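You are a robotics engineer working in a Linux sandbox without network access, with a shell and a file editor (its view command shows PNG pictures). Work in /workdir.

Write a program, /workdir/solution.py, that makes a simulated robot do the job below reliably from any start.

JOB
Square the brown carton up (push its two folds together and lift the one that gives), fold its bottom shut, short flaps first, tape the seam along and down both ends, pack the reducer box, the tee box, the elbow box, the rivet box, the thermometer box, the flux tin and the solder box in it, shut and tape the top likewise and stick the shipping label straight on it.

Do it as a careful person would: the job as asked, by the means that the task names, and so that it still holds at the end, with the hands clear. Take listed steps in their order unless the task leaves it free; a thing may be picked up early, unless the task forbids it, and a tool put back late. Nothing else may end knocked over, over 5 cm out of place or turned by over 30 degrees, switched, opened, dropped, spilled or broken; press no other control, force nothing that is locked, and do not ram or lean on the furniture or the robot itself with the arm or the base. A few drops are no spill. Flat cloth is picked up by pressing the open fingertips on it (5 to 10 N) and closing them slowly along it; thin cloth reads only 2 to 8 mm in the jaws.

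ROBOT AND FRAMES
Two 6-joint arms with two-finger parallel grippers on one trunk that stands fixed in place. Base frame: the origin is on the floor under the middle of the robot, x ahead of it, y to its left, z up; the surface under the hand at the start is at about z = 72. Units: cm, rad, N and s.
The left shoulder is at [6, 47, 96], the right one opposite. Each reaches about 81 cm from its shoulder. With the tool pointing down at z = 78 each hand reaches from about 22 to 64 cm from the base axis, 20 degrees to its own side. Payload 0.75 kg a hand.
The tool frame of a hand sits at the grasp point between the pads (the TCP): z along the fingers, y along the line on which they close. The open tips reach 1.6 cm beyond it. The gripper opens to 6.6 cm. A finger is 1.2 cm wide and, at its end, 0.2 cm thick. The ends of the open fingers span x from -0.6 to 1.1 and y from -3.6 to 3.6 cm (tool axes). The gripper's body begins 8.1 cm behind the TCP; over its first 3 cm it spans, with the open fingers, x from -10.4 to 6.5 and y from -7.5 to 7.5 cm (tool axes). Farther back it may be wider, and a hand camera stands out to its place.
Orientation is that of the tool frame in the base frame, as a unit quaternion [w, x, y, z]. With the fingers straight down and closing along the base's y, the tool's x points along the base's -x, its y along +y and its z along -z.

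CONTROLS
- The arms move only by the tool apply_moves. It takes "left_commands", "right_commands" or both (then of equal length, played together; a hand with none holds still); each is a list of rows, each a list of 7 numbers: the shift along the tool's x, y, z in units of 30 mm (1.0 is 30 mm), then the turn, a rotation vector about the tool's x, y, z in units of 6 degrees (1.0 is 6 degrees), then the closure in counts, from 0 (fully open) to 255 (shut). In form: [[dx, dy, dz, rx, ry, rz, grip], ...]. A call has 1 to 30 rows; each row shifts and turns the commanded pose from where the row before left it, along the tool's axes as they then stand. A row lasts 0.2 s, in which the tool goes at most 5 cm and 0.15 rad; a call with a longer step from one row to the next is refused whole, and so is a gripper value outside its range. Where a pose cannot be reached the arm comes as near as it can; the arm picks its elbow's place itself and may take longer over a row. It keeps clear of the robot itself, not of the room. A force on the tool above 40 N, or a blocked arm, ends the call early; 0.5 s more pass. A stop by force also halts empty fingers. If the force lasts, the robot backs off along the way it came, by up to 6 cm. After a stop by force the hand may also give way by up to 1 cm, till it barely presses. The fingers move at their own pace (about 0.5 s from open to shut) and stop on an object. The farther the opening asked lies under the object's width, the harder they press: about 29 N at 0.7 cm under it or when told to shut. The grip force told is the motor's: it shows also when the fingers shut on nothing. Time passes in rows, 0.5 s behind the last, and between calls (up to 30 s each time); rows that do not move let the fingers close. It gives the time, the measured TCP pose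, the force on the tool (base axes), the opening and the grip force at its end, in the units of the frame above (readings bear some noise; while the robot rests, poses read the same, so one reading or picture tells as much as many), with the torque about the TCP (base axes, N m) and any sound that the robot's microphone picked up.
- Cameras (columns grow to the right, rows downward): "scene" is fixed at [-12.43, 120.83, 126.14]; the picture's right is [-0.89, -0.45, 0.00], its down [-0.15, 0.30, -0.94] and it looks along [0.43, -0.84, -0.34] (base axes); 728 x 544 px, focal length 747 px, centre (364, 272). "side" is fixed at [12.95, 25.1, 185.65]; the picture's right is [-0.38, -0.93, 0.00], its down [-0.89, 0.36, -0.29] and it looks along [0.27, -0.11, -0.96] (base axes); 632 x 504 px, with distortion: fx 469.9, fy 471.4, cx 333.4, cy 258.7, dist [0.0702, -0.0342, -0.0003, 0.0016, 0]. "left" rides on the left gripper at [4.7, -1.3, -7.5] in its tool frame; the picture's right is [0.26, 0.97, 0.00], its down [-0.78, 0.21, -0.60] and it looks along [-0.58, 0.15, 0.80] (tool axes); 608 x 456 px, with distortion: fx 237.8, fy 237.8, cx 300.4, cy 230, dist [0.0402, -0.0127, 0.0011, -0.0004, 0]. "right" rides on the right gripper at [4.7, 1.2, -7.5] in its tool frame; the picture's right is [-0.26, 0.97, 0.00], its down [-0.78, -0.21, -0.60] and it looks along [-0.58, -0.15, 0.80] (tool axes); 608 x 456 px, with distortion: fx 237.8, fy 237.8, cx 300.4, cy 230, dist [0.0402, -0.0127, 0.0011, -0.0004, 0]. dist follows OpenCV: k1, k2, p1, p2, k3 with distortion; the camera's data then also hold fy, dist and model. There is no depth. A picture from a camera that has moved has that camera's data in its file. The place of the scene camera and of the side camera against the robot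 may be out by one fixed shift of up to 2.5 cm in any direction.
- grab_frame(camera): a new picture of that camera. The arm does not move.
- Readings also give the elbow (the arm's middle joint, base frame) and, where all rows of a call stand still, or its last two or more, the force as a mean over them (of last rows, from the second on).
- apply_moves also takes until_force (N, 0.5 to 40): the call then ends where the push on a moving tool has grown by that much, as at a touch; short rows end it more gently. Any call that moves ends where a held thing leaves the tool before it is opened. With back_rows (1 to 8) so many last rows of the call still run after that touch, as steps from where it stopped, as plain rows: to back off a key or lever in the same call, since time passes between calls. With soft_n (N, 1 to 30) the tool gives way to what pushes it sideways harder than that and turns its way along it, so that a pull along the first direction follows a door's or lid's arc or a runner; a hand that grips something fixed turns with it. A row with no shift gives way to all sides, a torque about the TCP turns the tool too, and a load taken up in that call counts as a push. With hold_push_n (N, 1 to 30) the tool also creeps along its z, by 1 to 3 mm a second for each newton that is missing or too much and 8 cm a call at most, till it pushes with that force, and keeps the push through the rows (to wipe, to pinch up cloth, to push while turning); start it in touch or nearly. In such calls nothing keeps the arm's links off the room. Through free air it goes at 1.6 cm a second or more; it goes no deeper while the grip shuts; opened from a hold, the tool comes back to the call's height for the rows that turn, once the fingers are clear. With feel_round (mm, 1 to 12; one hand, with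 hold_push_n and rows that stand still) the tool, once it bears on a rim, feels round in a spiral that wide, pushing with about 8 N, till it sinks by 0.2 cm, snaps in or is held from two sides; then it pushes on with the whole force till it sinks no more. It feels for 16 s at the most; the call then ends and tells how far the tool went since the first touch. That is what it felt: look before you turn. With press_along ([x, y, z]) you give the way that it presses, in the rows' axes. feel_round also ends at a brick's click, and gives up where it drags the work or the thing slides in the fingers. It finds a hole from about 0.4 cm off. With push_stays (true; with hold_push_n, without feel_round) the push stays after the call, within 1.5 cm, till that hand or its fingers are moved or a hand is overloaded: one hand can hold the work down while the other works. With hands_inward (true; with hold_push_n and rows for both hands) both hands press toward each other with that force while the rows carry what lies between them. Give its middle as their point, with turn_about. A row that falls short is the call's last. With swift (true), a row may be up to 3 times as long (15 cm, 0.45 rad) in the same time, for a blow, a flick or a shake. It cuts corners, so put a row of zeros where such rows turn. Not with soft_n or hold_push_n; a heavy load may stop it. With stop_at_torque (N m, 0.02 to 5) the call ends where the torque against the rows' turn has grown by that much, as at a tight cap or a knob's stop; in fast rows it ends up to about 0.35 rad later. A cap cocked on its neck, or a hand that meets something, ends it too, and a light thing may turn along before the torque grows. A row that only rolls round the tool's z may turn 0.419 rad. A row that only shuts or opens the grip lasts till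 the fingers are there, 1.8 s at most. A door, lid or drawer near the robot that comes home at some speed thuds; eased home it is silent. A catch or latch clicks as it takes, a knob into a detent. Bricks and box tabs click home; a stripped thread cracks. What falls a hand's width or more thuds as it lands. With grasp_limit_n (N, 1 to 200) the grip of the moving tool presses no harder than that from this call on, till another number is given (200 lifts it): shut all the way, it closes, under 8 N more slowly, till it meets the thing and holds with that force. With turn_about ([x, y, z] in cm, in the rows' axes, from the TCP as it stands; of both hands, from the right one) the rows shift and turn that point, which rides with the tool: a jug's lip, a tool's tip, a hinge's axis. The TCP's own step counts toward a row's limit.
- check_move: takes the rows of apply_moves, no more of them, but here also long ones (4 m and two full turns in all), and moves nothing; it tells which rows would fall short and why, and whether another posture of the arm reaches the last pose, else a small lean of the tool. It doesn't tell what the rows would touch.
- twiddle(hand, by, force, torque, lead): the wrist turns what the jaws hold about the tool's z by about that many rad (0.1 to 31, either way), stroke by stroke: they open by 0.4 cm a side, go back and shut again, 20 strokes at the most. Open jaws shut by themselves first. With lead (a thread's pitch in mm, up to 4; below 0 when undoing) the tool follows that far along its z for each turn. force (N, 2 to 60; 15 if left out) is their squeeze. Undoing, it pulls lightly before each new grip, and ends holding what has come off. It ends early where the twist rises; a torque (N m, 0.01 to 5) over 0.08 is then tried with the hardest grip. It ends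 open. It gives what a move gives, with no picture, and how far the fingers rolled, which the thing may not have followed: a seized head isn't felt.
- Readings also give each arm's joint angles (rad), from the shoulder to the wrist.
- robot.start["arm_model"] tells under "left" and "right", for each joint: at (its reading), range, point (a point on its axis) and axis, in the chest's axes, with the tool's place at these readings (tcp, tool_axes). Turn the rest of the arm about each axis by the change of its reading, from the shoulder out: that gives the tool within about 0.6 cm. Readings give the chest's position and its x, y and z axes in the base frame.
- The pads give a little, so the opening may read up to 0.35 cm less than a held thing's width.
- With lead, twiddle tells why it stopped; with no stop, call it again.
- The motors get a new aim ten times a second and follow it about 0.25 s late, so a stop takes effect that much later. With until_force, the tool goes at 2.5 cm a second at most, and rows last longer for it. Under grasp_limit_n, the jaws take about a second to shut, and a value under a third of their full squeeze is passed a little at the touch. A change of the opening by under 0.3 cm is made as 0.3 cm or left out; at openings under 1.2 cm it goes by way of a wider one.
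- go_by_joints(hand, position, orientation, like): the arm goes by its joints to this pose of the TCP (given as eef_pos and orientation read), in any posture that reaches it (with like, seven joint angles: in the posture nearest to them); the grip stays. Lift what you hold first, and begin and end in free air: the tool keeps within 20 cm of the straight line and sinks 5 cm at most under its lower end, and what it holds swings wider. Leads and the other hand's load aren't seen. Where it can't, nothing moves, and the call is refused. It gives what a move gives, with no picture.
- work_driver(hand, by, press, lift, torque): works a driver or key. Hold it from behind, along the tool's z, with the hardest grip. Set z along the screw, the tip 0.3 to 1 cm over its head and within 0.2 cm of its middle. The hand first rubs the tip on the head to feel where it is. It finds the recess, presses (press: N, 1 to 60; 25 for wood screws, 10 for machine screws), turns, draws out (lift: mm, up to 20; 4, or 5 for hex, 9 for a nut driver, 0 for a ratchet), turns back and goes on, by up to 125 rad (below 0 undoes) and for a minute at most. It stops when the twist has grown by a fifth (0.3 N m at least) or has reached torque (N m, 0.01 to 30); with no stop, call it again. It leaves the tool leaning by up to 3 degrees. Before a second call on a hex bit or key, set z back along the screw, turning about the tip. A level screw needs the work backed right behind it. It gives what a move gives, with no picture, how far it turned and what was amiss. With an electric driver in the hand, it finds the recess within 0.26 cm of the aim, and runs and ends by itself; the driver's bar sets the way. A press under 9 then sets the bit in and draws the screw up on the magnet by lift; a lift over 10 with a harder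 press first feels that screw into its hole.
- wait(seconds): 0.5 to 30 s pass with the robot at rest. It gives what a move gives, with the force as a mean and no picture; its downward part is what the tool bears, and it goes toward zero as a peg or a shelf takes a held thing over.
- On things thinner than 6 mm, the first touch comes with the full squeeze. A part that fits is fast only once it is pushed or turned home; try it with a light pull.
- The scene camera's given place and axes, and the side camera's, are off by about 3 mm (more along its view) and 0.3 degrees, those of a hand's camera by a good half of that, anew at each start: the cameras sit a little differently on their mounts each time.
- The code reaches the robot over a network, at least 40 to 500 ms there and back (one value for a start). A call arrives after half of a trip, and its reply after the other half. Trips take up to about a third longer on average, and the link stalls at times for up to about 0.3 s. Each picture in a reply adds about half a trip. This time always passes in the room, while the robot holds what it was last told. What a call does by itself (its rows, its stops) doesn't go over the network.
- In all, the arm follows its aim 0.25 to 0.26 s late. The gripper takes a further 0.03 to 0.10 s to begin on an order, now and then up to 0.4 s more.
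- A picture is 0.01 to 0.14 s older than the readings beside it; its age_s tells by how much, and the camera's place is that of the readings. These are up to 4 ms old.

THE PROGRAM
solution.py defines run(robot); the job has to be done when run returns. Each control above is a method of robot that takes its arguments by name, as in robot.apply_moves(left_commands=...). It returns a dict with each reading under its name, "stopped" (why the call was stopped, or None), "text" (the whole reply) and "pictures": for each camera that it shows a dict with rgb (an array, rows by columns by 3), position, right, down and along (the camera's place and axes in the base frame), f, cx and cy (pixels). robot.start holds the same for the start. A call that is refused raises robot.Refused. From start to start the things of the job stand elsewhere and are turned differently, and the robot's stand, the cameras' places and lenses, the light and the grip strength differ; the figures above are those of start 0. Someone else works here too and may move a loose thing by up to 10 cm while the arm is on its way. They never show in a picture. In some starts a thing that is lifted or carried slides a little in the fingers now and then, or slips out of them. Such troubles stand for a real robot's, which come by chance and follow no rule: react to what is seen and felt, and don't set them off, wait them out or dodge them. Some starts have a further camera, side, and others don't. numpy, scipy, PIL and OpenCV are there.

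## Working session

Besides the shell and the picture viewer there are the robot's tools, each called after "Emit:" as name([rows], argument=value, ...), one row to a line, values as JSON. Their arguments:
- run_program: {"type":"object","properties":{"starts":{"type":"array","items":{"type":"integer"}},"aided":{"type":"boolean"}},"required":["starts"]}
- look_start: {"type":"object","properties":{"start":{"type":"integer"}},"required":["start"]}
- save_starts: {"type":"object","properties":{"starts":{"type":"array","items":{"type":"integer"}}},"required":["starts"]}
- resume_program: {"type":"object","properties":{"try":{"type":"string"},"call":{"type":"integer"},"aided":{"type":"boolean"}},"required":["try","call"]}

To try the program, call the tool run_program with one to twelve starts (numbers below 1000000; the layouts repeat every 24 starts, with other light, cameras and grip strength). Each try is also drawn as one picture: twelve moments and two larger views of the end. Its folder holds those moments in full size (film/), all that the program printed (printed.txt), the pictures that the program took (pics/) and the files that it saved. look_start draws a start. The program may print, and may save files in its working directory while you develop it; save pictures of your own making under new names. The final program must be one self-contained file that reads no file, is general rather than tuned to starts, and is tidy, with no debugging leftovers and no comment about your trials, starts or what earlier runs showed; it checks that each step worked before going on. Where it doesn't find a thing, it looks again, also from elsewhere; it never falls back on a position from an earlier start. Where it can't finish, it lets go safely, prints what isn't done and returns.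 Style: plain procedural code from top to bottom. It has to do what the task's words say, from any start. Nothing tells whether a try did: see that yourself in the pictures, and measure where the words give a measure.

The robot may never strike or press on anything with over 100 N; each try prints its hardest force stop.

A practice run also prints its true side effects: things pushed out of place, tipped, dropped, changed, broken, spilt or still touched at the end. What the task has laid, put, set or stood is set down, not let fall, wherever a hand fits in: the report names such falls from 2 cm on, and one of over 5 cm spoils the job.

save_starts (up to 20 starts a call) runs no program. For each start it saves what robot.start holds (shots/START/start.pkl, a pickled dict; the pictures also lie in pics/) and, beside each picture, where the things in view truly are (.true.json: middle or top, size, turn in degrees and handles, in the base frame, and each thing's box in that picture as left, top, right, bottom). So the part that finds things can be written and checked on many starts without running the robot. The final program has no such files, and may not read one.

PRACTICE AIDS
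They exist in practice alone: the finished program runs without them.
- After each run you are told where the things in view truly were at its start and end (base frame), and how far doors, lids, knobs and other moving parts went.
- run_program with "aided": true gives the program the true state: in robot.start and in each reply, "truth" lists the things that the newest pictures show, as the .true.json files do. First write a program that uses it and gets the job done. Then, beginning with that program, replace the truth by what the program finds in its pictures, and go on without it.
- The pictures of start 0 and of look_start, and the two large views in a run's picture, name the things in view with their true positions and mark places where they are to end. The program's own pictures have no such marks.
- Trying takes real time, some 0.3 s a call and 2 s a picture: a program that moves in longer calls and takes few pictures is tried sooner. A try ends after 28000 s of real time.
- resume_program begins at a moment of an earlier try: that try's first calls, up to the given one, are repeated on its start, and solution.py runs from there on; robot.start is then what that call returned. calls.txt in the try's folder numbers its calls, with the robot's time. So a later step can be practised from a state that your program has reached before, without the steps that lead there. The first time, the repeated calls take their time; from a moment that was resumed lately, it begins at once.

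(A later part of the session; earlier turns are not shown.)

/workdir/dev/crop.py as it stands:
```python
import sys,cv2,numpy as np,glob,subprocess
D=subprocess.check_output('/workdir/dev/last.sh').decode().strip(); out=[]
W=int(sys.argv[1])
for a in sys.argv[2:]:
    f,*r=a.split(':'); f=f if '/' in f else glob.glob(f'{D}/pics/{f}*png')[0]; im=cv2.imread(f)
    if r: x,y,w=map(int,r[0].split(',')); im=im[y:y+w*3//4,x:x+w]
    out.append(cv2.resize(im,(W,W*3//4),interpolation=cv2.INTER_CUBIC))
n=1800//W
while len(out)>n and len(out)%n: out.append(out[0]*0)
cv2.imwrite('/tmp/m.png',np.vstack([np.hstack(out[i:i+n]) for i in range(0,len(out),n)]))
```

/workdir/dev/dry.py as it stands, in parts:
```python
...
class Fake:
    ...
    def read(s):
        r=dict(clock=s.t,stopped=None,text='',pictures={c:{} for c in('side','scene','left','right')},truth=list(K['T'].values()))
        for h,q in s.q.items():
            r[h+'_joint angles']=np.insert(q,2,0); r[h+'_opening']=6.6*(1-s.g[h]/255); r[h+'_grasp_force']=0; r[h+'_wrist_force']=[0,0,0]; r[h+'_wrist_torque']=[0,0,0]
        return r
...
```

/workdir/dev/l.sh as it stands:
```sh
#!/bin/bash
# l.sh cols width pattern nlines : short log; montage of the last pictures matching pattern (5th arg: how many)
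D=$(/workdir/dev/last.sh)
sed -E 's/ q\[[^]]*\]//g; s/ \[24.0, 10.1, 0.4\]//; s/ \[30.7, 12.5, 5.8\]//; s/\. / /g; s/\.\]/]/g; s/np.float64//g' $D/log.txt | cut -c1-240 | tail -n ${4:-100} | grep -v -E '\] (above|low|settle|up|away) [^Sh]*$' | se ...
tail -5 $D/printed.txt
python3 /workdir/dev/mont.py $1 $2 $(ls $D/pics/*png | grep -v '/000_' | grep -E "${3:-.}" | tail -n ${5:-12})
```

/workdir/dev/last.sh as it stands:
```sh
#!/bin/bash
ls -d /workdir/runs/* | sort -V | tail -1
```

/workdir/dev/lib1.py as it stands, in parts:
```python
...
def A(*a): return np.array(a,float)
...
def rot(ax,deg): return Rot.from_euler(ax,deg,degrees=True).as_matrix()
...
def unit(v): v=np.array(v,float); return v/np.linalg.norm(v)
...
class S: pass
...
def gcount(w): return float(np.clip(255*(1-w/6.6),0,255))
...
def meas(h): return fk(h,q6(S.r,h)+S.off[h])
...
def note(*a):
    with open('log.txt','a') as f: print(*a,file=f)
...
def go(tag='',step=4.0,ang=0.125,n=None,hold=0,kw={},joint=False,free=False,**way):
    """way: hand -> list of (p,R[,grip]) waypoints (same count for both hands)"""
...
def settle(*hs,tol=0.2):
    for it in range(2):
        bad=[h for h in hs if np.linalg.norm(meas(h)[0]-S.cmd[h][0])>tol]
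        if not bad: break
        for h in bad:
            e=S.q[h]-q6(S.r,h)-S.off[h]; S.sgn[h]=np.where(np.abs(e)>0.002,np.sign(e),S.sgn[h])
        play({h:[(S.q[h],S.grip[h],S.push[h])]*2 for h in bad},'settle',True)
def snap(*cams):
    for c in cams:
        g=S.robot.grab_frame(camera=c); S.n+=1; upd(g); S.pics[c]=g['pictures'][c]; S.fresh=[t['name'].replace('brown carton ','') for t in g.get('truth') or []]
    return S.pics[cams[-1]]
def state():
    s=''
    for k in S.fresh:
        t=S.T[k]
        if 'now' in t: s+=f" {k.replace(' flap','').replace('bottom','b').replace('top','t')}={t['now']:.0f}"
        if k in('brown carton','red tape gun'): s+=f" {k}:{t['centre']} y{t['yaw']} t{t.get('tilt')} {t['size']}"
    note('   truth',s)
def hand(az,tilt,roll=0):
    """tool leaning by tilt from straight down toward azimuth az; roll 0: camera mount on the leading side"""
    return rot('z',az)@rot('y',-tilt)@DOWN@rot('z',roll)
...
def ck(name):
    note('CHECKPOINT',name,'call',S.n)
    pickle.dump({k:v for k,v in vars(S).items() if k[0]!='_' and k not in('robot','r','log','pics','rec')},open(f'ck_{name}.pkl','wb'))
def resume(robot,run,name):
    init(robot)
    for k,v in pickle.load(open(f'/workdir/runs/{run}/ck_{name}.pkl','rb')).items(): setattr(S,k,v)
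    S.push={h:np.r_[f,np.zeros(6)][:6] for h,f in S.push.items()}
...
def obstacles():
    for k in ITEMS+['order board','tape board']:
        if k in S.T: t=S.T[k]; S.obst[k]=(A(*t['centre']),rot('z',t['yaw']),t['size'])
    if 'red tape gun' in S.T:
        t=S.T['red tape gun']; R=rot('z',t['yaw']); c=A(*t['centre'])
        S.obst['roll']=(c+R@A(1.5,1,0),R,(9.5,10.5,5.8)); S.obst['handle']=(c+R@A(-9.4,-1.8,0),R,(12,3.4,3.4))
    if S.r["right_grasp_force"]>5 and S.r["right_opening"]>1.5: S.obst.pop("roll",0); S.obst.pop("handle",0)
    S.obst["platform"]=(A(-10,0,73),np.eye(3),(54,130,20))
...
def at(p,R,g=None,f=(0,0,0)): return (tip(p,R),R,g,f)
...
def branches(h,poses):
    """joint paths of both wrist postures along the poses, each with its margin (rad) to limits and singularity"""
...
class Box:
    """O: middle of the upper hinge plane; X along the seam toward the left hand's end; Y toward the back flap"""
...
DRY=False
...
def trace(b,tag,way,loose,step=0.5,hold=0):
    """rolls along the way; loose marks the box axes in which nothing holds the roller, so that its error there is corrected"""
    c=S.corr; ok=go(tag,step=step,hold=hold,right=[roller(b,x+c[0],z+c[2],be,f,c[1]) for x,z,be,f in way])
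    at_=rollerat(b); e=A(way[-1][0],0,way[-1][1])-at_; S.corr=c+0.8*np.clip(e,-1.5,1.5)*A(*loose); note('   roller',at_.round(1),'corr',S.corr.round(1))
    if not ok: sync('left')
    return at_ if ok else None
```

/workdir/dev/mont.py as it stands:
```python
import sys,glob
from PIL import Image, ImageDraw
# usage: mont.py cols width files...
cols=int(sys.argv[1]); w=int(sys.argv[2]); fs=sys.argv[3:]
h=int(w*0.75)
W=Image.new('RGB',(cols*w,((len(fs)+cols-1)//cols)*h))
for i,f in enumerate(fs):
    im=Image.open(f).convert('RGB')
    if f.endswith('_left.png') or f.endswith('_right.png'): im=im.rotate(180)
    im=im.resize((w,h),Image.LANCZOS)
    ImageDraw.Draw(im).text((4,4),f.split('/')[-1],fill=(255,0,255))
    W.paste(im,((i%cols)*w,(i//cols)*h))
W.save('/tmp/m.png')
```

```bash
cd /workdir; dev/l.sh 3 500 'left|side|scene' 90 9 | grep -v -E 'CLEAR|truth'
```

```text
[376 747] near r p[58.7 -9.5 97.5] d[0.2 -0.1 -1.1] a1 F[1 2 -9] o2.2
   roller [-15.5  -0.2  -4 ] corr [0  0.2 0.8]
   gun in hand [ 6.1 -1.7 -0.8] [ 9.3 -1.6  0.7] roller [20.2  3.4  0.2]
[378 750] touch r p[56.7 -7.6 98.4] d[-0.6 0.6 -1 ] a2 F[10 2 -9] o2.2 heard: rip
   roller [-11.9   0.2  -2.9] corr [0  0  0.7]
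   gun in hand [ 6  -2.2 -0.4] [ 9.1 -2.5  1.3] roller [20   2.9  1.7]
[380 752] upw r p[56.4 -7.7 99.4] d[-0.7 0.7 -1.4] a3 F[6 -1 -9] o2.3
   roller [-11.6  -0.2  -1.8] corr [0  0.2 0.9]
[381 754] upw r p[56.7 -7.4 101.3] d[-0.5 0.8 -1.2] a3 F[5 -1 -10] o2.3
   roller [-11.5   0.4   0.2] corr [ 0  -0.1  0.8]
   gun in hand [ 5.8 -2.2 -0.3] [ 8.9 -2.6  1.4] roller [19.8  2.9  1.9]
[383 758] round r p[53.6 -6 104 ] d[-0.4 0.5 -1 ] a3 F[8 5 -7] o2.2
   roller [-10.9  -0.2   2 ] corr [0  0  0.7]
   gun in hand [ 6.1 -1.7 -0.2] [ 9.2 -1.9  1.6] roller [20.1  3.4  2.3]
[386 761] in r p[52 -5.1 104.5] d[0.1 -0.2 -1.2] a2 F[1 1 -9] o2.2
   roller [-11.6  -0.5   1.9] corr [-0.2  0.4  1 ]
[387 763] press r p[51.1 -4.3 103.9] d[-0.1 -0.2 -1.1] a1 F[1 -1 8] o2.2 heard: rip
   roller [-11.6  -0.4   1.3] corr [-0.2  0.7  1 ]
   gun in hand [ 6.1 -1.7 -0.2] [ 9.2 -1.8  1.5] roller [20.1  3.4  2.1]
[390 766] top r p[47.5 -1.4 104 ] d[-0.2 0.1 -1.1] a1 F[5 3 3] o2.2 heard: rip
   roller [-6.7  0.2  1.3] corr [-0.4  0.5  1 ]
[391 769] top r p[44 0.7 103.9] d[-0.5 0.2 -1.1] a2 F[4 3 2] o2.2 heard: rip
   roller [-2.4 -0.1  1.3] corr [-0.8  0.6  1 ]
   gun in hand [ 6.1 -1.6 -0.2] [ 9.2 -1.8  1.5] roller [20.1  3.5  2.1]
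CHECKPOINT half call 393
[394 774] lift l p[37.5 16.5 88.6] d[-0 0.1 -0.1] a0 F[4 -5 -3] o6.6
[395 777] top r p[39.3 3.7 104 ] d[-0.6 0.1 -1.1] a2 F[4 3 4] o2.2 heard: rip
   roller [ 3.2 -0.2  1.4] corr [-0.9  0.7  1 ]
[396 779] top r p[34.4 7 103.9] d[-0.7 0.1 -1.2] a2 F[-2 -6 4] o2.2 heard: rip
   roller [ 9.2 -0.1  1.3] corr [-1.1  0.8  1 ]
   gun in hand [ 6  -1.5 -0.1] [ 9.2 -1.8  1.6] roller [20   3.6  2.3]
   roller at [ 9.5 -0   1.4] ['gun']
[399 782] over l p[45 6.3 87.4] d[-0.1 0 0.1] a0 F[-6 5 0] o3.0
[400 785] press l p[45.4 6.1 84.5] d[0.2 -0.1 1 ] a1 F[-2 4 33] o3.0
CHECKPOINT edge call 400
[401 790] round r p[27.4 11.7 103.4] d[0 -0.3 -1 ] a5 F[1 -6 4] o2.2 heard: rip
   roller [11.5 -0   1.1] corr [-1.3  0.9  1 ]
[402 796] round r p[18.8 17.5 97.4] d[0.2 -0.2 -0.4] a3 F[0 -7 -2] o2.2
   roller [13   0.5 -0.8] corr [-1.3  0.5  1 ]
   roller at [13.5  0.4 -0.7] ['gun']
[404 799] down r p[19.5 16.9 94.8] d[1 -0.4 -0.6] a1 F[-2 2 -1] o2.3
   roller [11.1  0.3 -2.5] corr [-1.3  0.3  0.6]
[405 800] down r p[19.6 16.7 93.3] d[1.2 -0.4 -0.5] a1 F[-3 2 -1] o2.3 heard: snap
   roller [11   0.1 -4.1] corr [-1.3  0.2  0.5]
   roller at [11.7  0  -4.8] ['gun']
CHECKPOINT tail call 406
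[407 806] cut r p[29 10.1 99.5] d[-0.1 0.1 0.4] a4 F[-4 9 -2] o2.3
   roller [11.9  0.5 -3.2] corr [-1.3 -0.2 -0.2]
   roller at [13.2  0.4 -3.7] ['gun']
[409 810] off r p[29.3 9.7 105.1] d[-0 0 -0.9] a1 F[-1 3 -8] o2.2
[411 820] home r p[45.8 -35.8 94.4] d[0.2 -0.2 0.2] a2 F[-4 0 -2] o2.2
[412 821] home r p[45.6 -35.9 91.9] d[0.3 -0.3 0.2] a2 F[-6 -1 -1] o2.2
[413 826] unroll r p[39.6 -38.1 77 ] d[-0.1 0.2 0 ] a1 F[4 1 -5] o2.2
[415 828] open r p[39.4 -38.3 77 ] d[-0.3 0 0 ] a0 F[2 1 -2] o4.5
CHECKPOINT taped call 419
```

View /tmp/m.png

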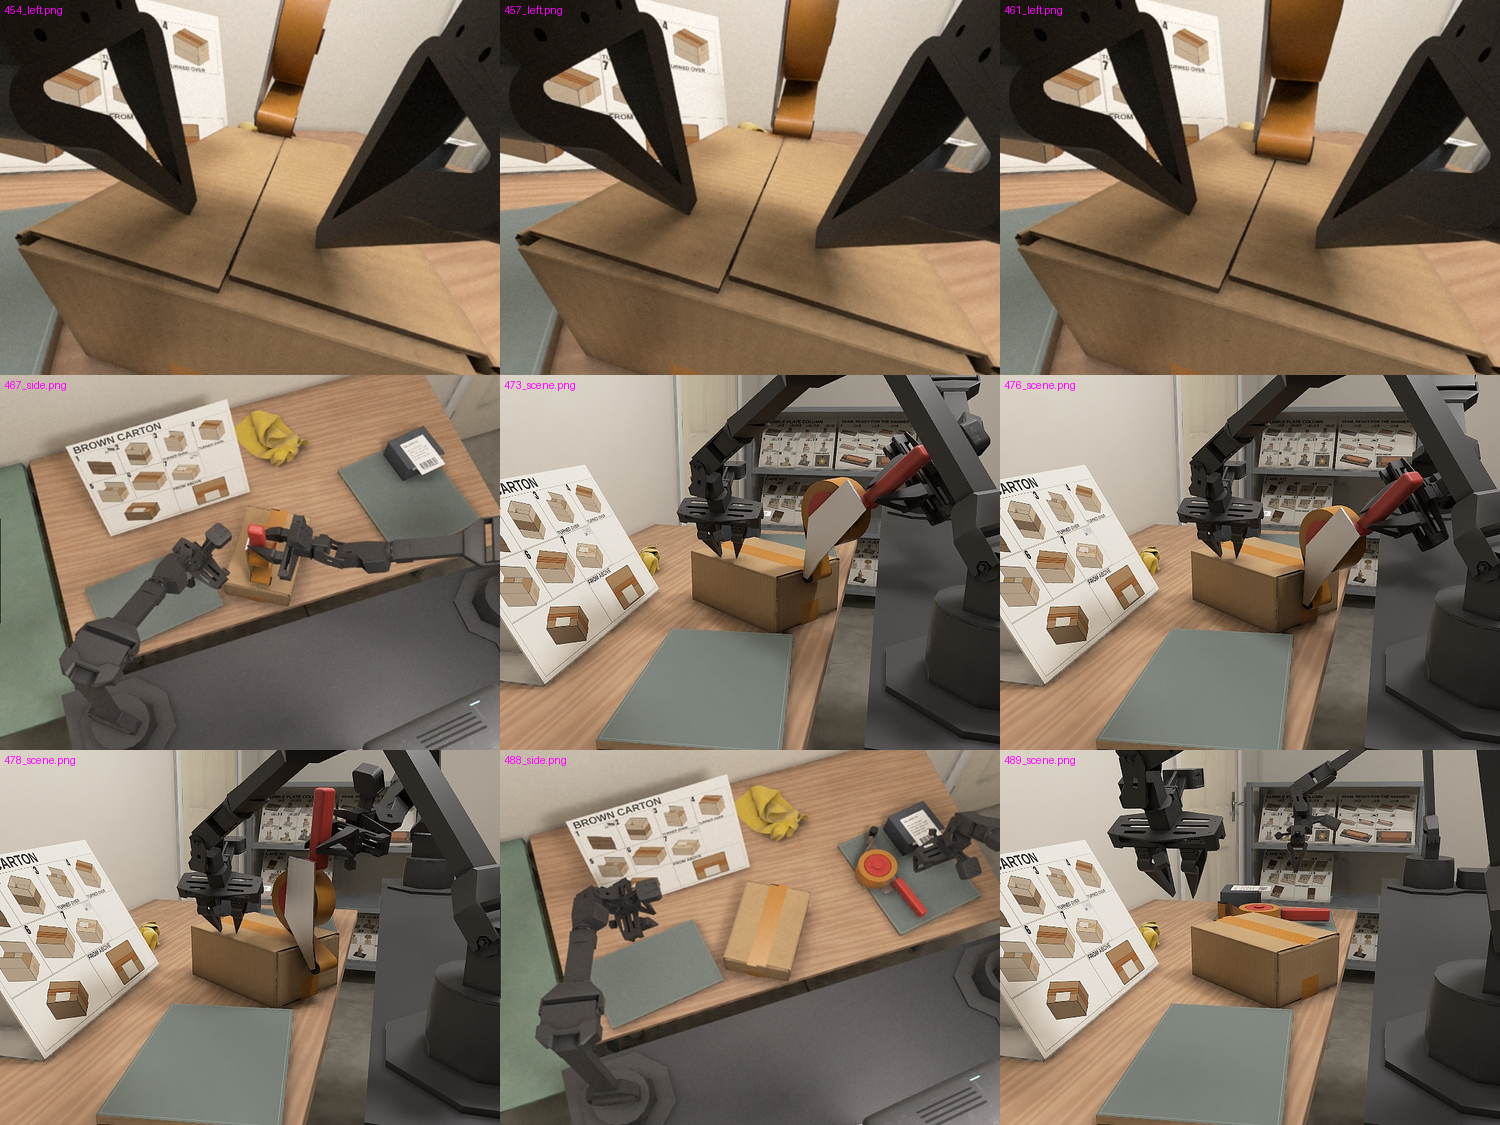

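```bash
cd /workdir; python3 dev/crop.py 600 488:250,180,160 489:260,210,240 476:330,150,240 473:330,150,240 $(ls runs/043_start8/pics/*scene.png | tail -1):230,130,280 $(ls runs/043_start8/pics/*side.png | tail -1):250,160,160; ls runs/043_start8/pics/ | grep png | tr '\n' ' '
```

```text
219_side.png 222_side.png 225_side.png 227_side.png 230_side.png 232_side.png 236_side.png 239_left.png 243_scene.png 245_scene.png 247_scene.png 249_scene.png 251_scene.png 255_scene.png 256_side.png 258_right.png 
```

View /tmp/m.png

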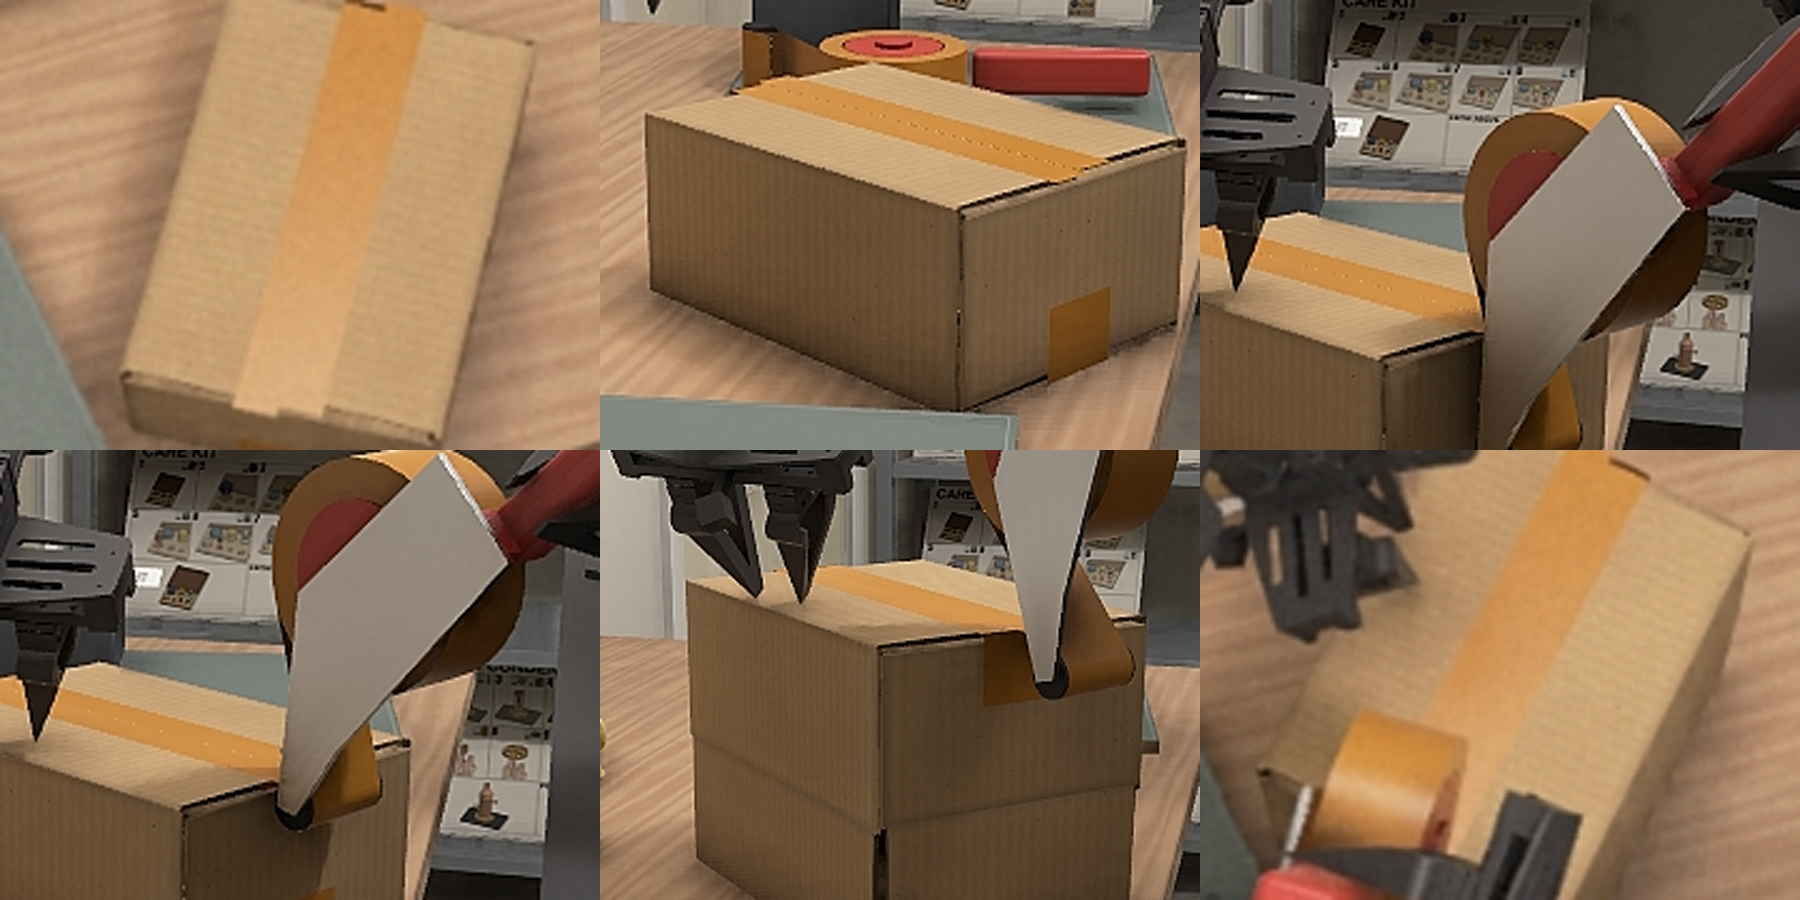

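```bash
cd /workdir; cat >> dev/lib1.py <<'EOF'
def trueroller(b):
    if DRY: return
    snap('right'); t=S.T['red tape gun']; c=A(*t['centre']); d=unit(c-A(*t['handles'][0])); p,R=meas('right')
    n=unit(np.cross(d,-R[:,1])); a=np.arctan2(1.8,9.3); w=np.cross(n,d); u=d*np.cos(a)-w*np.sin(a); v=np.cross(n,u)
    r=c+14.2*u-5.1*v-b.O; note('   TRUE roller',A(r@b.X,r@b.Y,r[2]).round(1),'beta',np.degrees(np.arctan2(-u[2],-u@b.X)).round(0))
EOF
cat > dev/e36.py <<'EOF'
def run(robot):
    resume(robot,'059_start8','edge'); b=Box(*S.b); trueroller(b)
    S.corr[0]=0
    trace(b,'round',[(11.3,1.35,70,(1,-12))],(0,1,0)); trueroller(b)
    trace(b,'round',[(13,1.8,55,(0,-3)),(14.8,1,40,(0,0)),(14.8,-2,30,(0,0))],(0,1,1),1); trueroller(b)
    for f in(0,2,4,6):
        trace(b,f'f{f}',[(13.5,-2+0.3*f,30,(-f,0))],(0,1,0),hold=2); trueroller(b)
    snap('scene')
    for z in(-1,-2,-3):
        trace(b,f'z{z}',[(13.5,z,30,(-6,0))],(0,1,0)); trueroller(b)
    snap('scene'); ck('tail')
    for be in(36,42,48):
        trace(b,f'b{be}',[(13.5,-3,be,(-6,0))],(0,1,0)); trueroller(b)
    trace(b,'off',[(16,-3,60,(0,0)),(16,5,85,(0,0))],(0,1,0),1.5); snap('scene')
EOF
cat dev/lib1.py dev/e36.py > solution.py;  python3 dev/dry.py 059_start8 edge
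```

```text
HANDCLEAR round (0.3, 'mount', 2)
CHECKPOINT tail call 411
time 28
```

Emit:
resume_program(try="059_start8", call=400, aided=true)

```text
start 8: the program ran to its end; ended at 825 s after 29 calls; force stops 0; side effects: order gun is still touched; carton front top is still touched; picture: runs/060_start8/film.png
truly, at the start (base frame, cm): brown carton middle [45.4, 2.7, 72.2], turned -90.0 degrees; reducer box middle [32.1, 45.3, 75.2], turned 9.0 degrees; brown carton inside top [41.0, 2.7, 80.8], turned -90.0 degrees; tee box middle [42.4, 46.7, 74.8], turned 4.0 degrees; elbow box middle [33.1, 37.6, 74.6], turned 8.0 degrees; rivet box middle [43.5, 39.0, 74.5], turned 11.0 degrees; thermometer box middle [34.2, 29.9, 74.7], turned 5.0 degrees; flux tin middle [44.5, 31.2, 74.6], turned 7.0 degrees; solder box middle [35.2, 22.1, 75.0], turned 10.0 degrees; shipping label middle [54.9, -49.4, 80.7], turned -80.0 degrees; brown carton front bottom flap middle [36.1, 2.7, 72.2], turned to 0.0 degrees (shut 90.0, open 0.0); brown carton left bottom flap middle [36.4, 6.2, 72.9], turned to 0.0 degrees (shut 90.0, open 0.0); brown carton back bottom flap middle [36.1, -14.3, 73.2], turned to 0.0 degrees (shut 90.0, open 0.0); brown carton left wall middle [45.4, 6.2, 72.9], turned to 2.0 degrees (shut 90.0, open 0.0); order board middle [38.8, 34.4, 72.6], turned 7.0 degrees; brown carton back wall middle [45.5, -14.3, 73.2], turned to 178.0 degrees (shut 90.0, open 0.0)
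truly, at the end (base frame, cm): brown carton middle [44.0, 9.1, 77.2], turned -33.0 degrees; shipping label middle [54.9, -49.4, 80.7], turned -81.0 degrees; brown carton front top flap middle [41.6, 5.5, 82.3], turned to 90.3 degrees (shut 90.0, open 0.0); red tape gun middle [29.0, 9.0, 101.0], turned 27.0 degrees; brown carton right top flap middle [45.9, -2.8, 81.9], turned to 90.0 degrees (shut 90.0, open 0.0); brown carton back top flap middle [37.3, -2.2, 82.3], turned to 89.8 degrees (shut 90.0, open 0.0); brown carton left top flap middle [33.0, 6.1, 81.9], turned to 90.0 degrees (shut 90.0, open 0.0); brown carton front bottom flap middle [41.6, 5.5, 72.2], turned to 90.0 degrees (shut 90.0, open 0.0); brown carton right wall middle [49.6, -5.1, 77.2], turned to 87.8 degrees (shut 90.0, open 0.0); brown carton back wall middle [34.9, -5.8, 77.2], turned to 92.2 degrees (shut 90.0, open 0.0); brown carton left wall middle [29.3, 8.3, 77.2], turned to 87.8 degrees (shut 90.0, open 0.0); carton leaflet middle [71.7, 20.6, 85.3], turned -88.0 degrees; order board middle [38.8, 34.4, 72.6], turned 7.0 degrees; yellow polishing cloth middle [77.0, -13.4, 73.8], its own corners [[74.2, -12.2, 72.1], [72.7, -22.9, 73.2], [77.7, -20.5, 72.1], [86.1, -1.4, 72.1]], 31% lying open
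truly, parts that move: brown carton front bottom flap turns from 90 (shut) to 0 (open) degrees: 0 at the start, 0 to 90.1 on the way, 90 at the end; brown carton left bottom flap turns from 90 (shut) to 0 (open) degrees: 0 at the start, 0 to 0 on the way, 0 at the end; brown carton back bottom flap turns from 90 (shut) to 0 (open) degrees: 0 at the start, 0 to 0 on the way, 0 at the end; brown carton left wall turns from 90 (shut) to 0 (open) degrees: 2 at the start, 2 to 87.8 on the way, 87.8 at the end; brown carton back wall turns from 90 (shut) to 0 (open) degrees: 178 at the start, 92.2 to 178 on the way, 92.2 at the end; brown carton left top flap turns from 90 (shut) to 0 (open) degrees: 90 at the start, 90 to 90 on the way, 90 at the end; brown carton front top flap turns from 90 (shut) to 0 (open) degrees: 90.3 at the start, 90.3 to 90.3 on the way, 90.3 at the end; brown carton back top flap turns from 90 (shut) to 0 (open) degrees: 90.3 at the start, 89.8 to 90.3 on the way, 89.8 at the end
```

```bash
cd /workdir; dev/l.sh 3 500 'scene' 90 9 | grep -v -E 'CLEAR|truth'; python3 dev/crop.py 600 $(for f in runs/060_start8/pics/*scene.png; do echo $f:280,140,300; done)
```

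```text
   TRUE roller [ 9.8 -0.1  1.4] beta 87.0
[402 790] round r p[27.7 11.6 102.7] d[-0.2 -0 -2.1] a6 F[-1 -0 -2] o2.2 heard: rip
   roller [13.3 -0.2  0.1] corr [0 1 1]
   TRUE roller [14.1 -0.4  0.2] beta 76.0
[404 796] round r p[15 20.1 94.4] d[0 -0.1 0.1] a1 F[1 -8 -1] o2.2
   roller [14.9  0.9 -1.2] corr [0  0.3 0.4]
   TRUE roller [15.5  0.8 -1.2] beta 32.0
[406 799] f0 r p[15.7 18.8 92.5] d[0.1 -0.1 -1.1] a1 F[-1 11 -10] o2.2
   roller [13.3  0  -2.6] corr [0  0.3 0.4]
   TRUE roller [14  -0.5 -2.7] beta 31.0
[408 801] f2 r p[16.1 18.7 92.9] d[0.4 -0.2 -1.3] a1 F[-1 9 -10] o2.2
   roller [13   0  -2.3] corr [0  0.2 0.4]
   TRUE roller [13.7 -0.1 -2.4] beta 31.0
[410 803] f4 r p[16.2 18.6 93.5] d[0.6 -0.3 -1.4] a1 F[-3 12 -9] o2.2
   roller [12.8  0.1 -1.8] corr [0  0.2 0.4]
   TRUE roller [13.6 -0.2 -2 ] beta 32.0
[412 806] f6 r p[16.7 18.5 94.3] d[1.1 -0.3 -1.2] a1 F[-3 10 -10] o2.2
   roller [12.3  0.2 -0.8] corr [0  0  0.4]
   TRUE roller [13.6 -0.2 -2 ] beta 34.0
[415 808] z-1 r p[16.9 18.4 94.4] d[1.4 -0.4 -0.2] a1 F[-3 4 -2] o2.3
   roller [11.9  0.3 -0.6] corr [ 0  -0.2  0.4]
   TRUE roller [13.7 -0.2 -1.9] beta 35.0
[417 810] z-2 r p[16.8 18.2 93.6] d[1.5 -0.3 -0.1] a1 F[-4 2 -1] o2.3
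   roller [11.9  0.1 -1.4] corr [ 0  -0.3  0.4]
   TRUE roller [13.6 -0.4 -2.9] beta 35.0
[419 812] z-3 r p[16.8 18.1 92.5] d[1.5 -0.4 -0.2] a1 F[-3 2 -0] o2.3
   roller [11.8 -0  -2.5] corr [ 0  -0.3  0.4]
   TRUE roller [13.7 -0.6 -4 ] beta 35.0
CHECKPOINT tail call 421
[422 815] b36 r p[17.9 17.3 93 ] d[1.4 -0.3 -1.3] a2 F[-4 11 -10] o2.3
   roller [11.7 -0.2 -3.3] corr [ 0  -0.1  0.4]
   TRUE roller [13.7 -0.8 -4.7] beta 40.0
[424 818] b42 r p[19.3 16.6 94.4] d[1.3 -0.3 -1.2] a3 F[-3 11 -8] o2.3
   roller [11.5  0  -3.2] corr [ 0  -0.1  0.4]
   TRUE roller [13.7 -0.6 -4.5] beta 46.0
[426 820] b48 r p[20.5 15.8 95.7] d[1.1 -0.2 -1.2] a3 F[-3 10 -10] o2.3 heard: snap
   roller [11.6 -0  -3.2] corr [ 0  -0.1  0.4]
   TRUE roller [13.9 -0.7 -4.3] beta 52.0
[428 824] off r p[28 10.4 107 ] d[0.1 -0.1 -1 ] a1 F[2 9 -7] o2.2
   roller [15.7 -0.5  4.4] corr [0  0.3 0.4]
```

View /tmp/m.png

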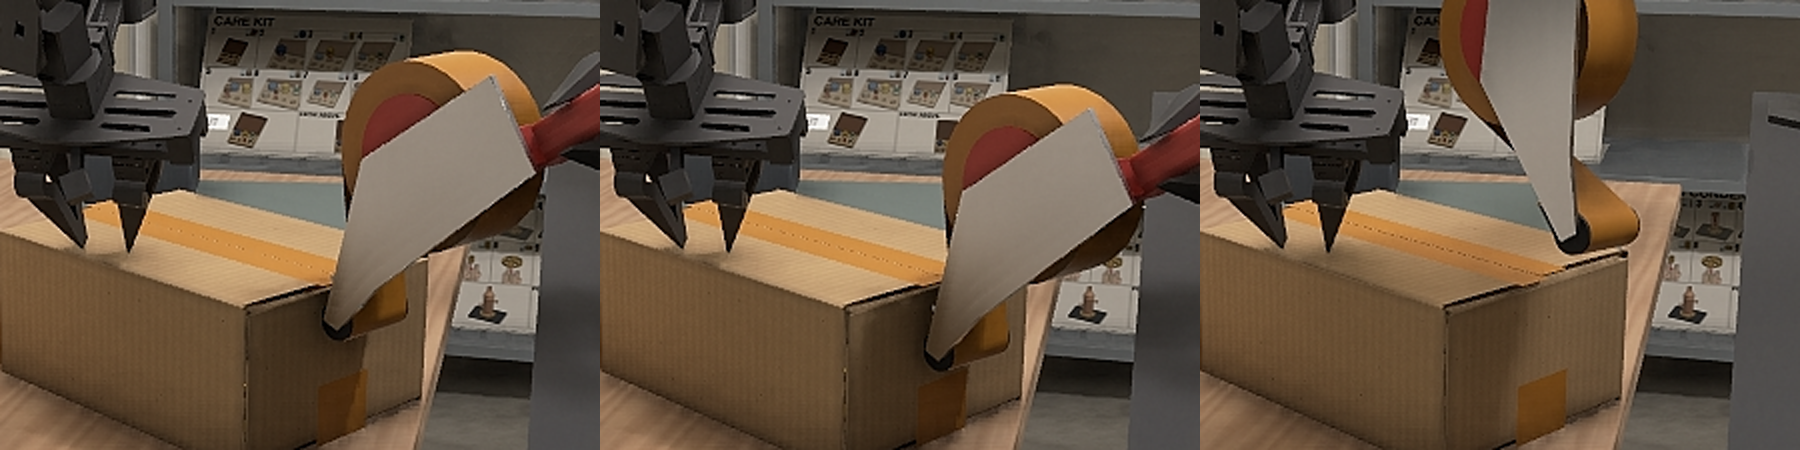

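```bash
cd /workdir; cat > dev/e37.py <<'EOF'
def run(robot):
    resume(robot,'060_start8','tail'); b=Box(*S.b)
    for f in(8,10,12,14):
        trace(b,f'f{f}',[(13.5,-2,30,(-f,0))],(0,1,0),hold=1); trueroller(b)
        if 'rip' in open('log.txt').read(): break
        trace(b,f'f{f}',[(13.5,0,30,(-f,0))],(0,1,0)); trueroller(b)
        if 'rip' in open('log.txt').read(): break
    snap('scene'); state()
    for be in(36,42,48):
        trace(b,f'b{be}',[(13.5,-3,be,(-6,0))],(0,1,0)); trueroller(b)
    trace(b,'off',[(16,-3,60,(0,0)),(16,5,85,(0,0))],(0,1,0),1.5); snap('scene')
EOF
cat dev/lib1.py dev/e37.py > solution.py
```

```text
(no output)
```

Emit:
resume_program(try="060_start8", call=421, aided=true)

```text
start 8: the program ran to its end; ended at 833 s after 15 calls; force stops 0; side effects: order gun is still touched; carton front top is still touched; picture: runs/061_start8/film.png
truly, at the start (base frame, cm): brown carton middle [45.4, 2.7, 72.2], turned -90.0 degrees; reducer box middle [32.1, 45.3, 75.2], turned 9.0 degrees; brown carton inside top [41.0, 2.7, 80.8], turned -90.0 degrees; tee box middle [42.4, 46.7, 74.8], turned 4.0 degrees; elbow box middle [33.1, 37.6, 74.6], turned 8.0 degrees; rivet box middle [43.5, 39.0, 74.5], turned 11.0 degrees; thermometer box middle [34.2, 29.9, 74.7], turned 5.0 degrees; flux tin middle [44.5, 31.2, 74.6], turned 7.0 degrees; solder box middle [35.2, 22.1, 75.0], turned 10.0 degrees; shipping label middle [54.9, -49.4, 80.7], turned -80.0 degrees; brown carton front bottom flap middle [36.1, 2.7, 72.2], turned to 0.0 degrees (shut 90.0, open 0.0); brown carton left bottom flap middle [36.4, 6.2, 72.9], turned to 0.0 degrees (shut 90.0, open 0.0); brown carton back bottom flap middle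 [36.1, -14.3, 73.2], turned to 0.0 degrees (shut 90.0, open 0.0); brown carton left wall middle [45.4, 6.2, 72.9], turned to 2.0 degrees (shut 90.0, open 0.0); order board middle [38.8, 34.4, 72.6], turned 7.0 degrees; brown carton back wall middle [45.5, -14.3, 73.2], turned to 178.0 degrees (shut 90.0, open 0.0)
truly, at the end (base frame, cm): brown carton middle [44.0, 9.1, 77.2], turned -33.0 degrees; shipping label middle [54.9, -49.4, 80.7], turned -81.0 degrees; brown carton front top flap middle [41.6, 5.5, 82.3], turned to 90.3 degrees (shut 90.0, open 0.0); red tape gun middle [29.2, 8.8, 100.9], turned 24.0 degrees; brown carton right top flap middle [46.0, -2.8, 81.9], turned to 90.0 degrees (shut 90.0, open 0.0); brown carton back top flap middle [37.3, -2.2, 82.3], turned to 89.8 degrees (shut 90.0, open 0.0); brown carton left top flap middle [33.0, 6.1, 81.9], turned to 90.0 degrees (shut 90.0, open 0.0); brown carton front bottom flap middle [41.6, 5.5, 72.2], turned to 90.0 degrees (shut 90.0, open 0.0); brown carton right wall middle [49.6, -5.1, 77.2], turned to 87.8 degrees (shut 90.0, open 0.0); brown carton back wall middle [34.9, -5.8, 77.2], turned to 92.2 degrees (shut 90.0, open 0.0); brown carton left wall middle [29.3, 8.3, 77.2], turned to 87.8 degrees (shut 90.0, open 0.0); carton leaflet middle [71.7, 20.6, 85.3], turned -88.0 degrees; order board middle [38.8, 34.4, 72.6], turned 7.0 degrees; yellow polishing cloth middle [77.0, -13.4, 73.8], its own corners [[74.2, -12.2, 72.1], [72.7, -22.9, 73.2], [77.7, -20.5, 72.1], [86.1, -1.4, 72.1]], 31% lying open
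truly, parts that move: brown carton front bottom flap turns from 90 (shut) to 0 (open) degrees: 0 at the start, 0 to 90 on the way, 90 at the end; brown carton left bottom flap turns from 90 (shut) to 0 (open) degrees: 0 at the start, 0 to 0 on the way, 0 at the end; brown carton back bottom flap turns from 90 (shut) to 0 (open) degrees: 0 at the start, 0 to 0 on the way, 0 at the end; brown carton left wall turns from 90 (shut) to 0 (open) degrees: 2 at the start, 2 to 87.8 on the way, 87.8 at the end; brown carton back wall turns from 90 (shut) to 0 (open) degrees: 178 at the start, 92.2 to 178 on the way, 92.2 at the end; brown carton front top flap turns from 90 (shut) to 0 (open) degrees: 90.3 at the start, 90.3 to 90.3 on the way, 90.3 at the end; brown carton right top flap turns from 90 (shut) to 0 (open) degrees: 90 at the start, 90 to 90 on the way, 90 at the end; brown carton back top flap turns from 90 (shut) to 0 (open) degrees: 90.2 at the start, 89.8 to 90.2 on the way, 89.8 at the end
```

```bash
cd /workdir; dev/l.sh 3 500 'scene' 90 9 | grep -v -E 'CLEAR'; python3 dev/crop.py 500 $(for f in runs/061_start8/pics/*scene.png; do echo $f:280,140,300; done)
```

```text
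[422 815] f8 r p[17.1 18 92.4] d[1.7 -0.5 -1.3] a2 F[-4 8 -9] o2.3
   roller [11.5 -0.2 -2.5] corr [ 0  -0.1  0.4]
   TRUE roller [13.7 -0.8 -4.3] beta 36.0
[424 818] f8 r p[17.6 18.2 94.5] d[2.2 -0.4 -1.1] a2 F[-4 4 -10] o2.3
   roller [11.2  0.2 -0.4] corr [ 0  -0.3  0.4]
   TRUE roller [13.7 -0.5 -2.6] beta 38.0
[426 820] f10 r p[17.8 17.9 93.4] d[2.5 -0.5 -0.3] a3 F[-3 -1 -1] o2.4 heard: rip
   roller [10.6  0.2 -1.2] corr [ 0  -0.4  0.4]
   TRUE roller [13.8 -1  -4 ] beta 39.0
   truth  C:[44.0, 9.1, 77.2] y-33.0 t90 front t=90 gun:[21.3, 13.5, 91.0] y-39.0 t90 right t=90 back t=90 left t=90 front b=90 right wall=88 left wall=88
[429 823] b36 r p[19 17 93.1] d[2.5 -0.6 -1.2] a4 F[-2 11 -9] o2.4
   roller [10.3 -0.2 -2.9] corr [ 0  -0.3  0.4]
   TRUE roller [13.8 -1.6 -5.6] beta 44.0
[431 826] b42 r p[20.2 16.3 94.5] d[2.3 -0.5 -1.2] a4 F[-1 11 -9] o2.4
   roller [10.2 -0  -2.8] corr [ 0  -0.3  0.4]
   TRUE roller [13.9 -1.1 -5.1] beta 49.0
[433 828] b48 r p[21.4 15.3 95.7] d[2.1 -0.5 -1.2] a4 F[-2 11 -8] o2.4
   roller [10.3  0  -2.9] corr [ 0  -0.3  0.4]
   TRUE roller [14.1 -1.2 -5 ] beta 55.0
[435 832] off r p[28.1 10.2 107.2] d[0.3 -0.1 -0.9] a1 F[1 8 -7] o2.2
   roller [15.6 -0.6  4.5] corr [0  0.2 0.4]
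```

View /tmp/m.png

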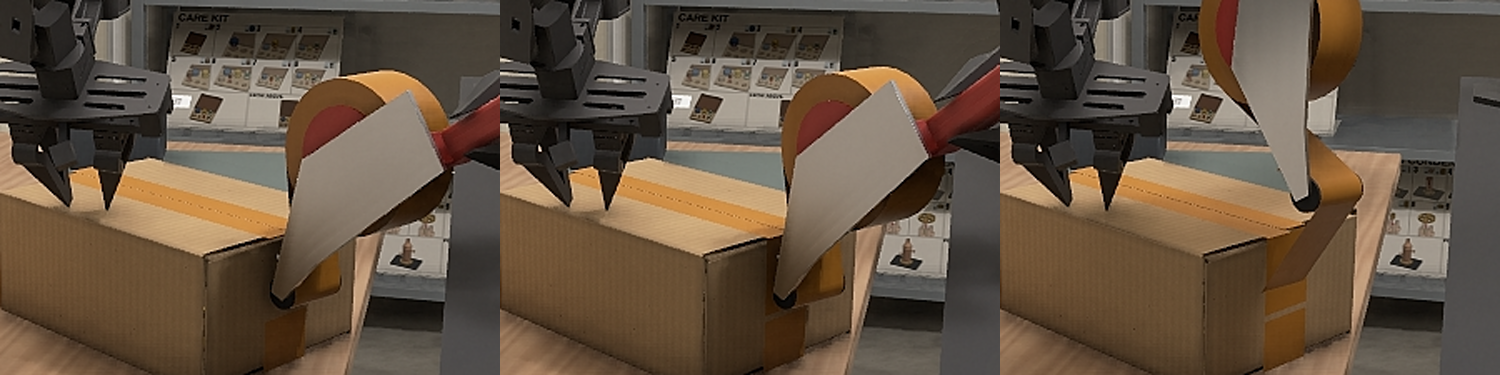

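```bash
cd /workdir
python3 - <<'EOF'
import cv2,glob
im=cv2.imread('runs/059_start8/film.png'); print(im.shape); h,w=im.shape[:2]
cv2.imwrite('/tmp/m.png',im[int(h*0.55):])
print(glob.glob('runs/053*/pics/*png'))
EOF
```

```text
(1000, 1280, 3)
['runs/053_start8/pics/382_right.png', 'runs/053_start8/pics/377_side.png', 'runs/053_start8/pics/379_right.png']
```

View /tmp/m.png

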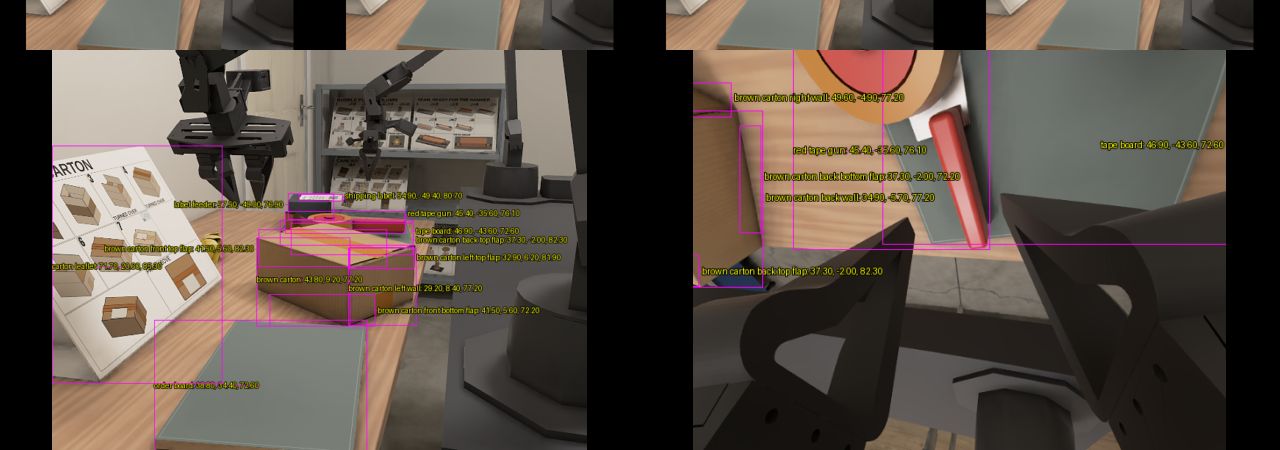

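```bash
cd /workdir; python3 dev/crop.py 600 runs/053_start8/pics/379_right.png runs/053_start8/pics/382_right.png runs/059_start8/pics/489_scene.png:0,260,260; grep -h label runs/053_start8/log.txt | head -2; python3 -c "
import pickle;K=pickle.load(open('runs/059_start8/ck_taped.pkl','rb'));print(K['T']['label feeder'],K['T']['shipping label'],K['q'])"
```

```text
{'name': 'shipping label', 'centre': [54.9, -49.4, 80.7], 'size': [7.6, 11.4, 0.0], 'yaw': -81.0, 'tilt': 0, 'foot_top_z': [80.6, 80.8]}
{'name': 'shipping label', 'centre': [54.9, -49.4, 80.7], 'size': [7.6, 11.4, 0.0], 'yaw': -81.0, 'tilt': 0, 'foot_top_z': [80.6, 80.8]}
{'name': 'label feeder', 'centre': [57.5, -49.0, 76.9], 'size': [12.0, 11.8, 7.5], 'yaw': -81.0, 'tilt': 0, 'foot_top_z': [73.2, 80.7]} {'name': 'shipping label', 'centre': [54.9, -49.4, 80.7], 'size': [7.6, 11.4, 0.0], 'yaw': -81.0, 'tilt': 0, 'foot_top_z': [80.6, 80.8]} {'left': array([ 0.21784514,  0.23266305,  1.71314362,  0.56632581,  1.16597878,
       -1.62564942]), 'right': array([ 0.06789253,  0.1412669 ,  2.01604149, -2.90432589, -1.02566769,
       -0.22753214])}
```

View /tmp/m.png

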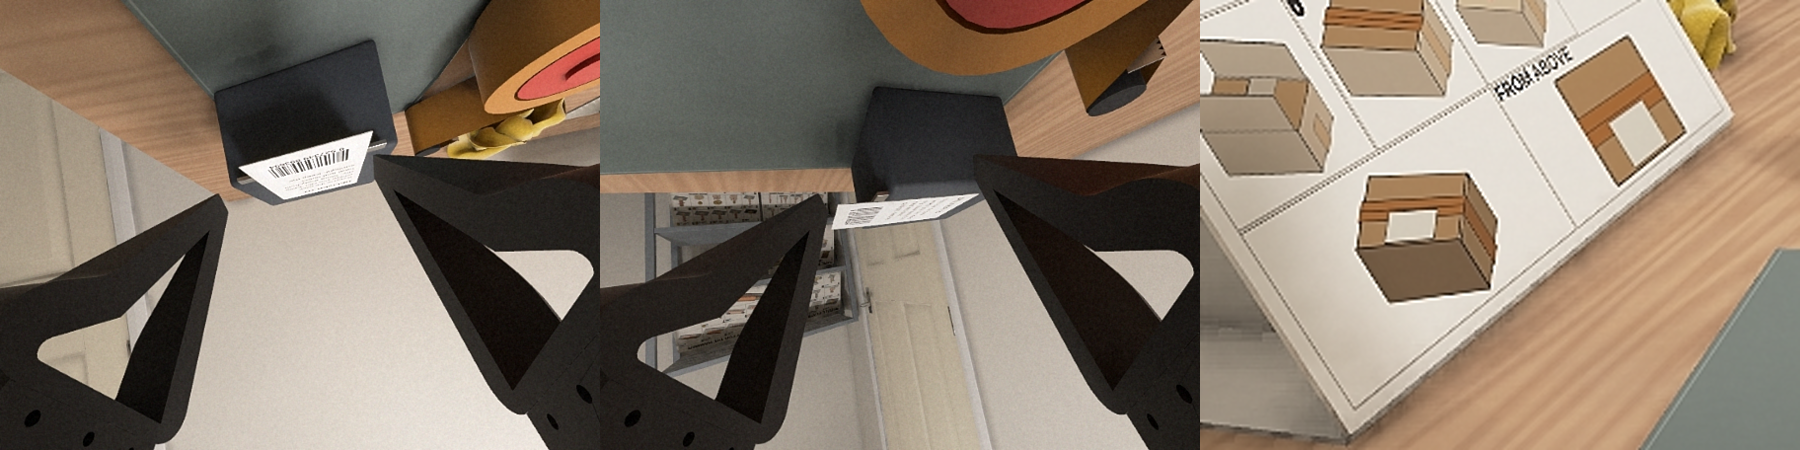

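```bash
cd /workdir; cat > dev/e38.py <<'EOF'
def lstate():
    if 'shipping label' in S.fresh:
        t=S.T['shipping label']; p,R=meas('right'); note('   label',{k:v for k,v in t.items() if k!='name'},'in hand',(R.T@(A(*t['centre'])-p)).round(1))
def run(robot):
    resume(robot,'059_start8','taped'); obstacles(); S.P=None
    c=A(*S.T['shipping label']['centre']); yaw=S.T['shipping label']['yaw']+90; u=rot('z',yaw)@A(1,0,0); v=np.cross(Z,u)
    S.obst['feeder']=(c+3.5*u-3.8*Z,rot('z',yaw),(10.2,12,7.5))
    best=[]
    for roll in(90,-90):
        R=hand(yaw,78,roll); t=c-4*u
        P=[at(t-5*u+8*Z,R),at(t-5*u,R),at(t,R),at(t-10*u+4*Z,R),at(A(42,-5,92),hand(57,65,roll))]
        for m,Q in branches('right',P): note('   plan',roll,round(m,2),Q[0],Q[-1]); best.append((min(m,0.3),roll,Q[0],P))
    m,roll,q,P=max(best,key=lambda x:x[0]); R=P[0][1]; g=gcount(2.5)
    go('up',right=(S.cmd['right'][0]+8*Z,))
    go('above',joint={'right':q},free=True,right=P[0][:2]+(g,)); go('low',free=True,step=2,right=P[1]); settle('right'); snap('right')
    go('in',step=1,right=P[2]); snap('right'); lstate(); ck('at')
    go('shut',n=2,hold=2,right=(None,None,255)); snap('right'); lstate()
    go('pull',step=1,right=at(t-2*u+1.5*Z,R)); snap('right'); lstate()
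    go('pull',step=1,right=P[3]); snap('right','side'); lstate()
    go('show',step=3,right=[at(t-10*u+12*Z,R),at(A(45,-12,97),hand(20,78,roll))]); snap('right','scene','side'); lstate()
    ck('label')
EOF
cat dev/lib1.py dev/e38.py > solution.py;  python3 dev/dry.py 059_start8 taped
```

```text
plan 90 0.32 [-0.36  0.32  2.64 -0.54 -1.2   1.67] [ 0.79  0.32  2.05 -0.5  -0.4   1.95]
plan 90 0.15 [-0.36  0.32  2.64  2.6   1.2  -1.47] [ 0.79  0.32  2.05  2.65  0.4  -1.2 ]
plan -90 0.32 [-0.36  0.32  2.64 -0.54 -1.2  -1.47] [ 0.79  0.32  2.05 -0.5  -0.4  -1.2 ]
plan -90 0.15 [-0.36  0.32  2.64  2.6   1.2   1.67] [0.79 0.32 2.05 2.65 0.4  1.95]
limit right [ 0.09  0.08  1.94 -2.99 -1.12 -0.18]
CHECKPOINT at call 428
CHECKPOINT label call 439
time 25
```

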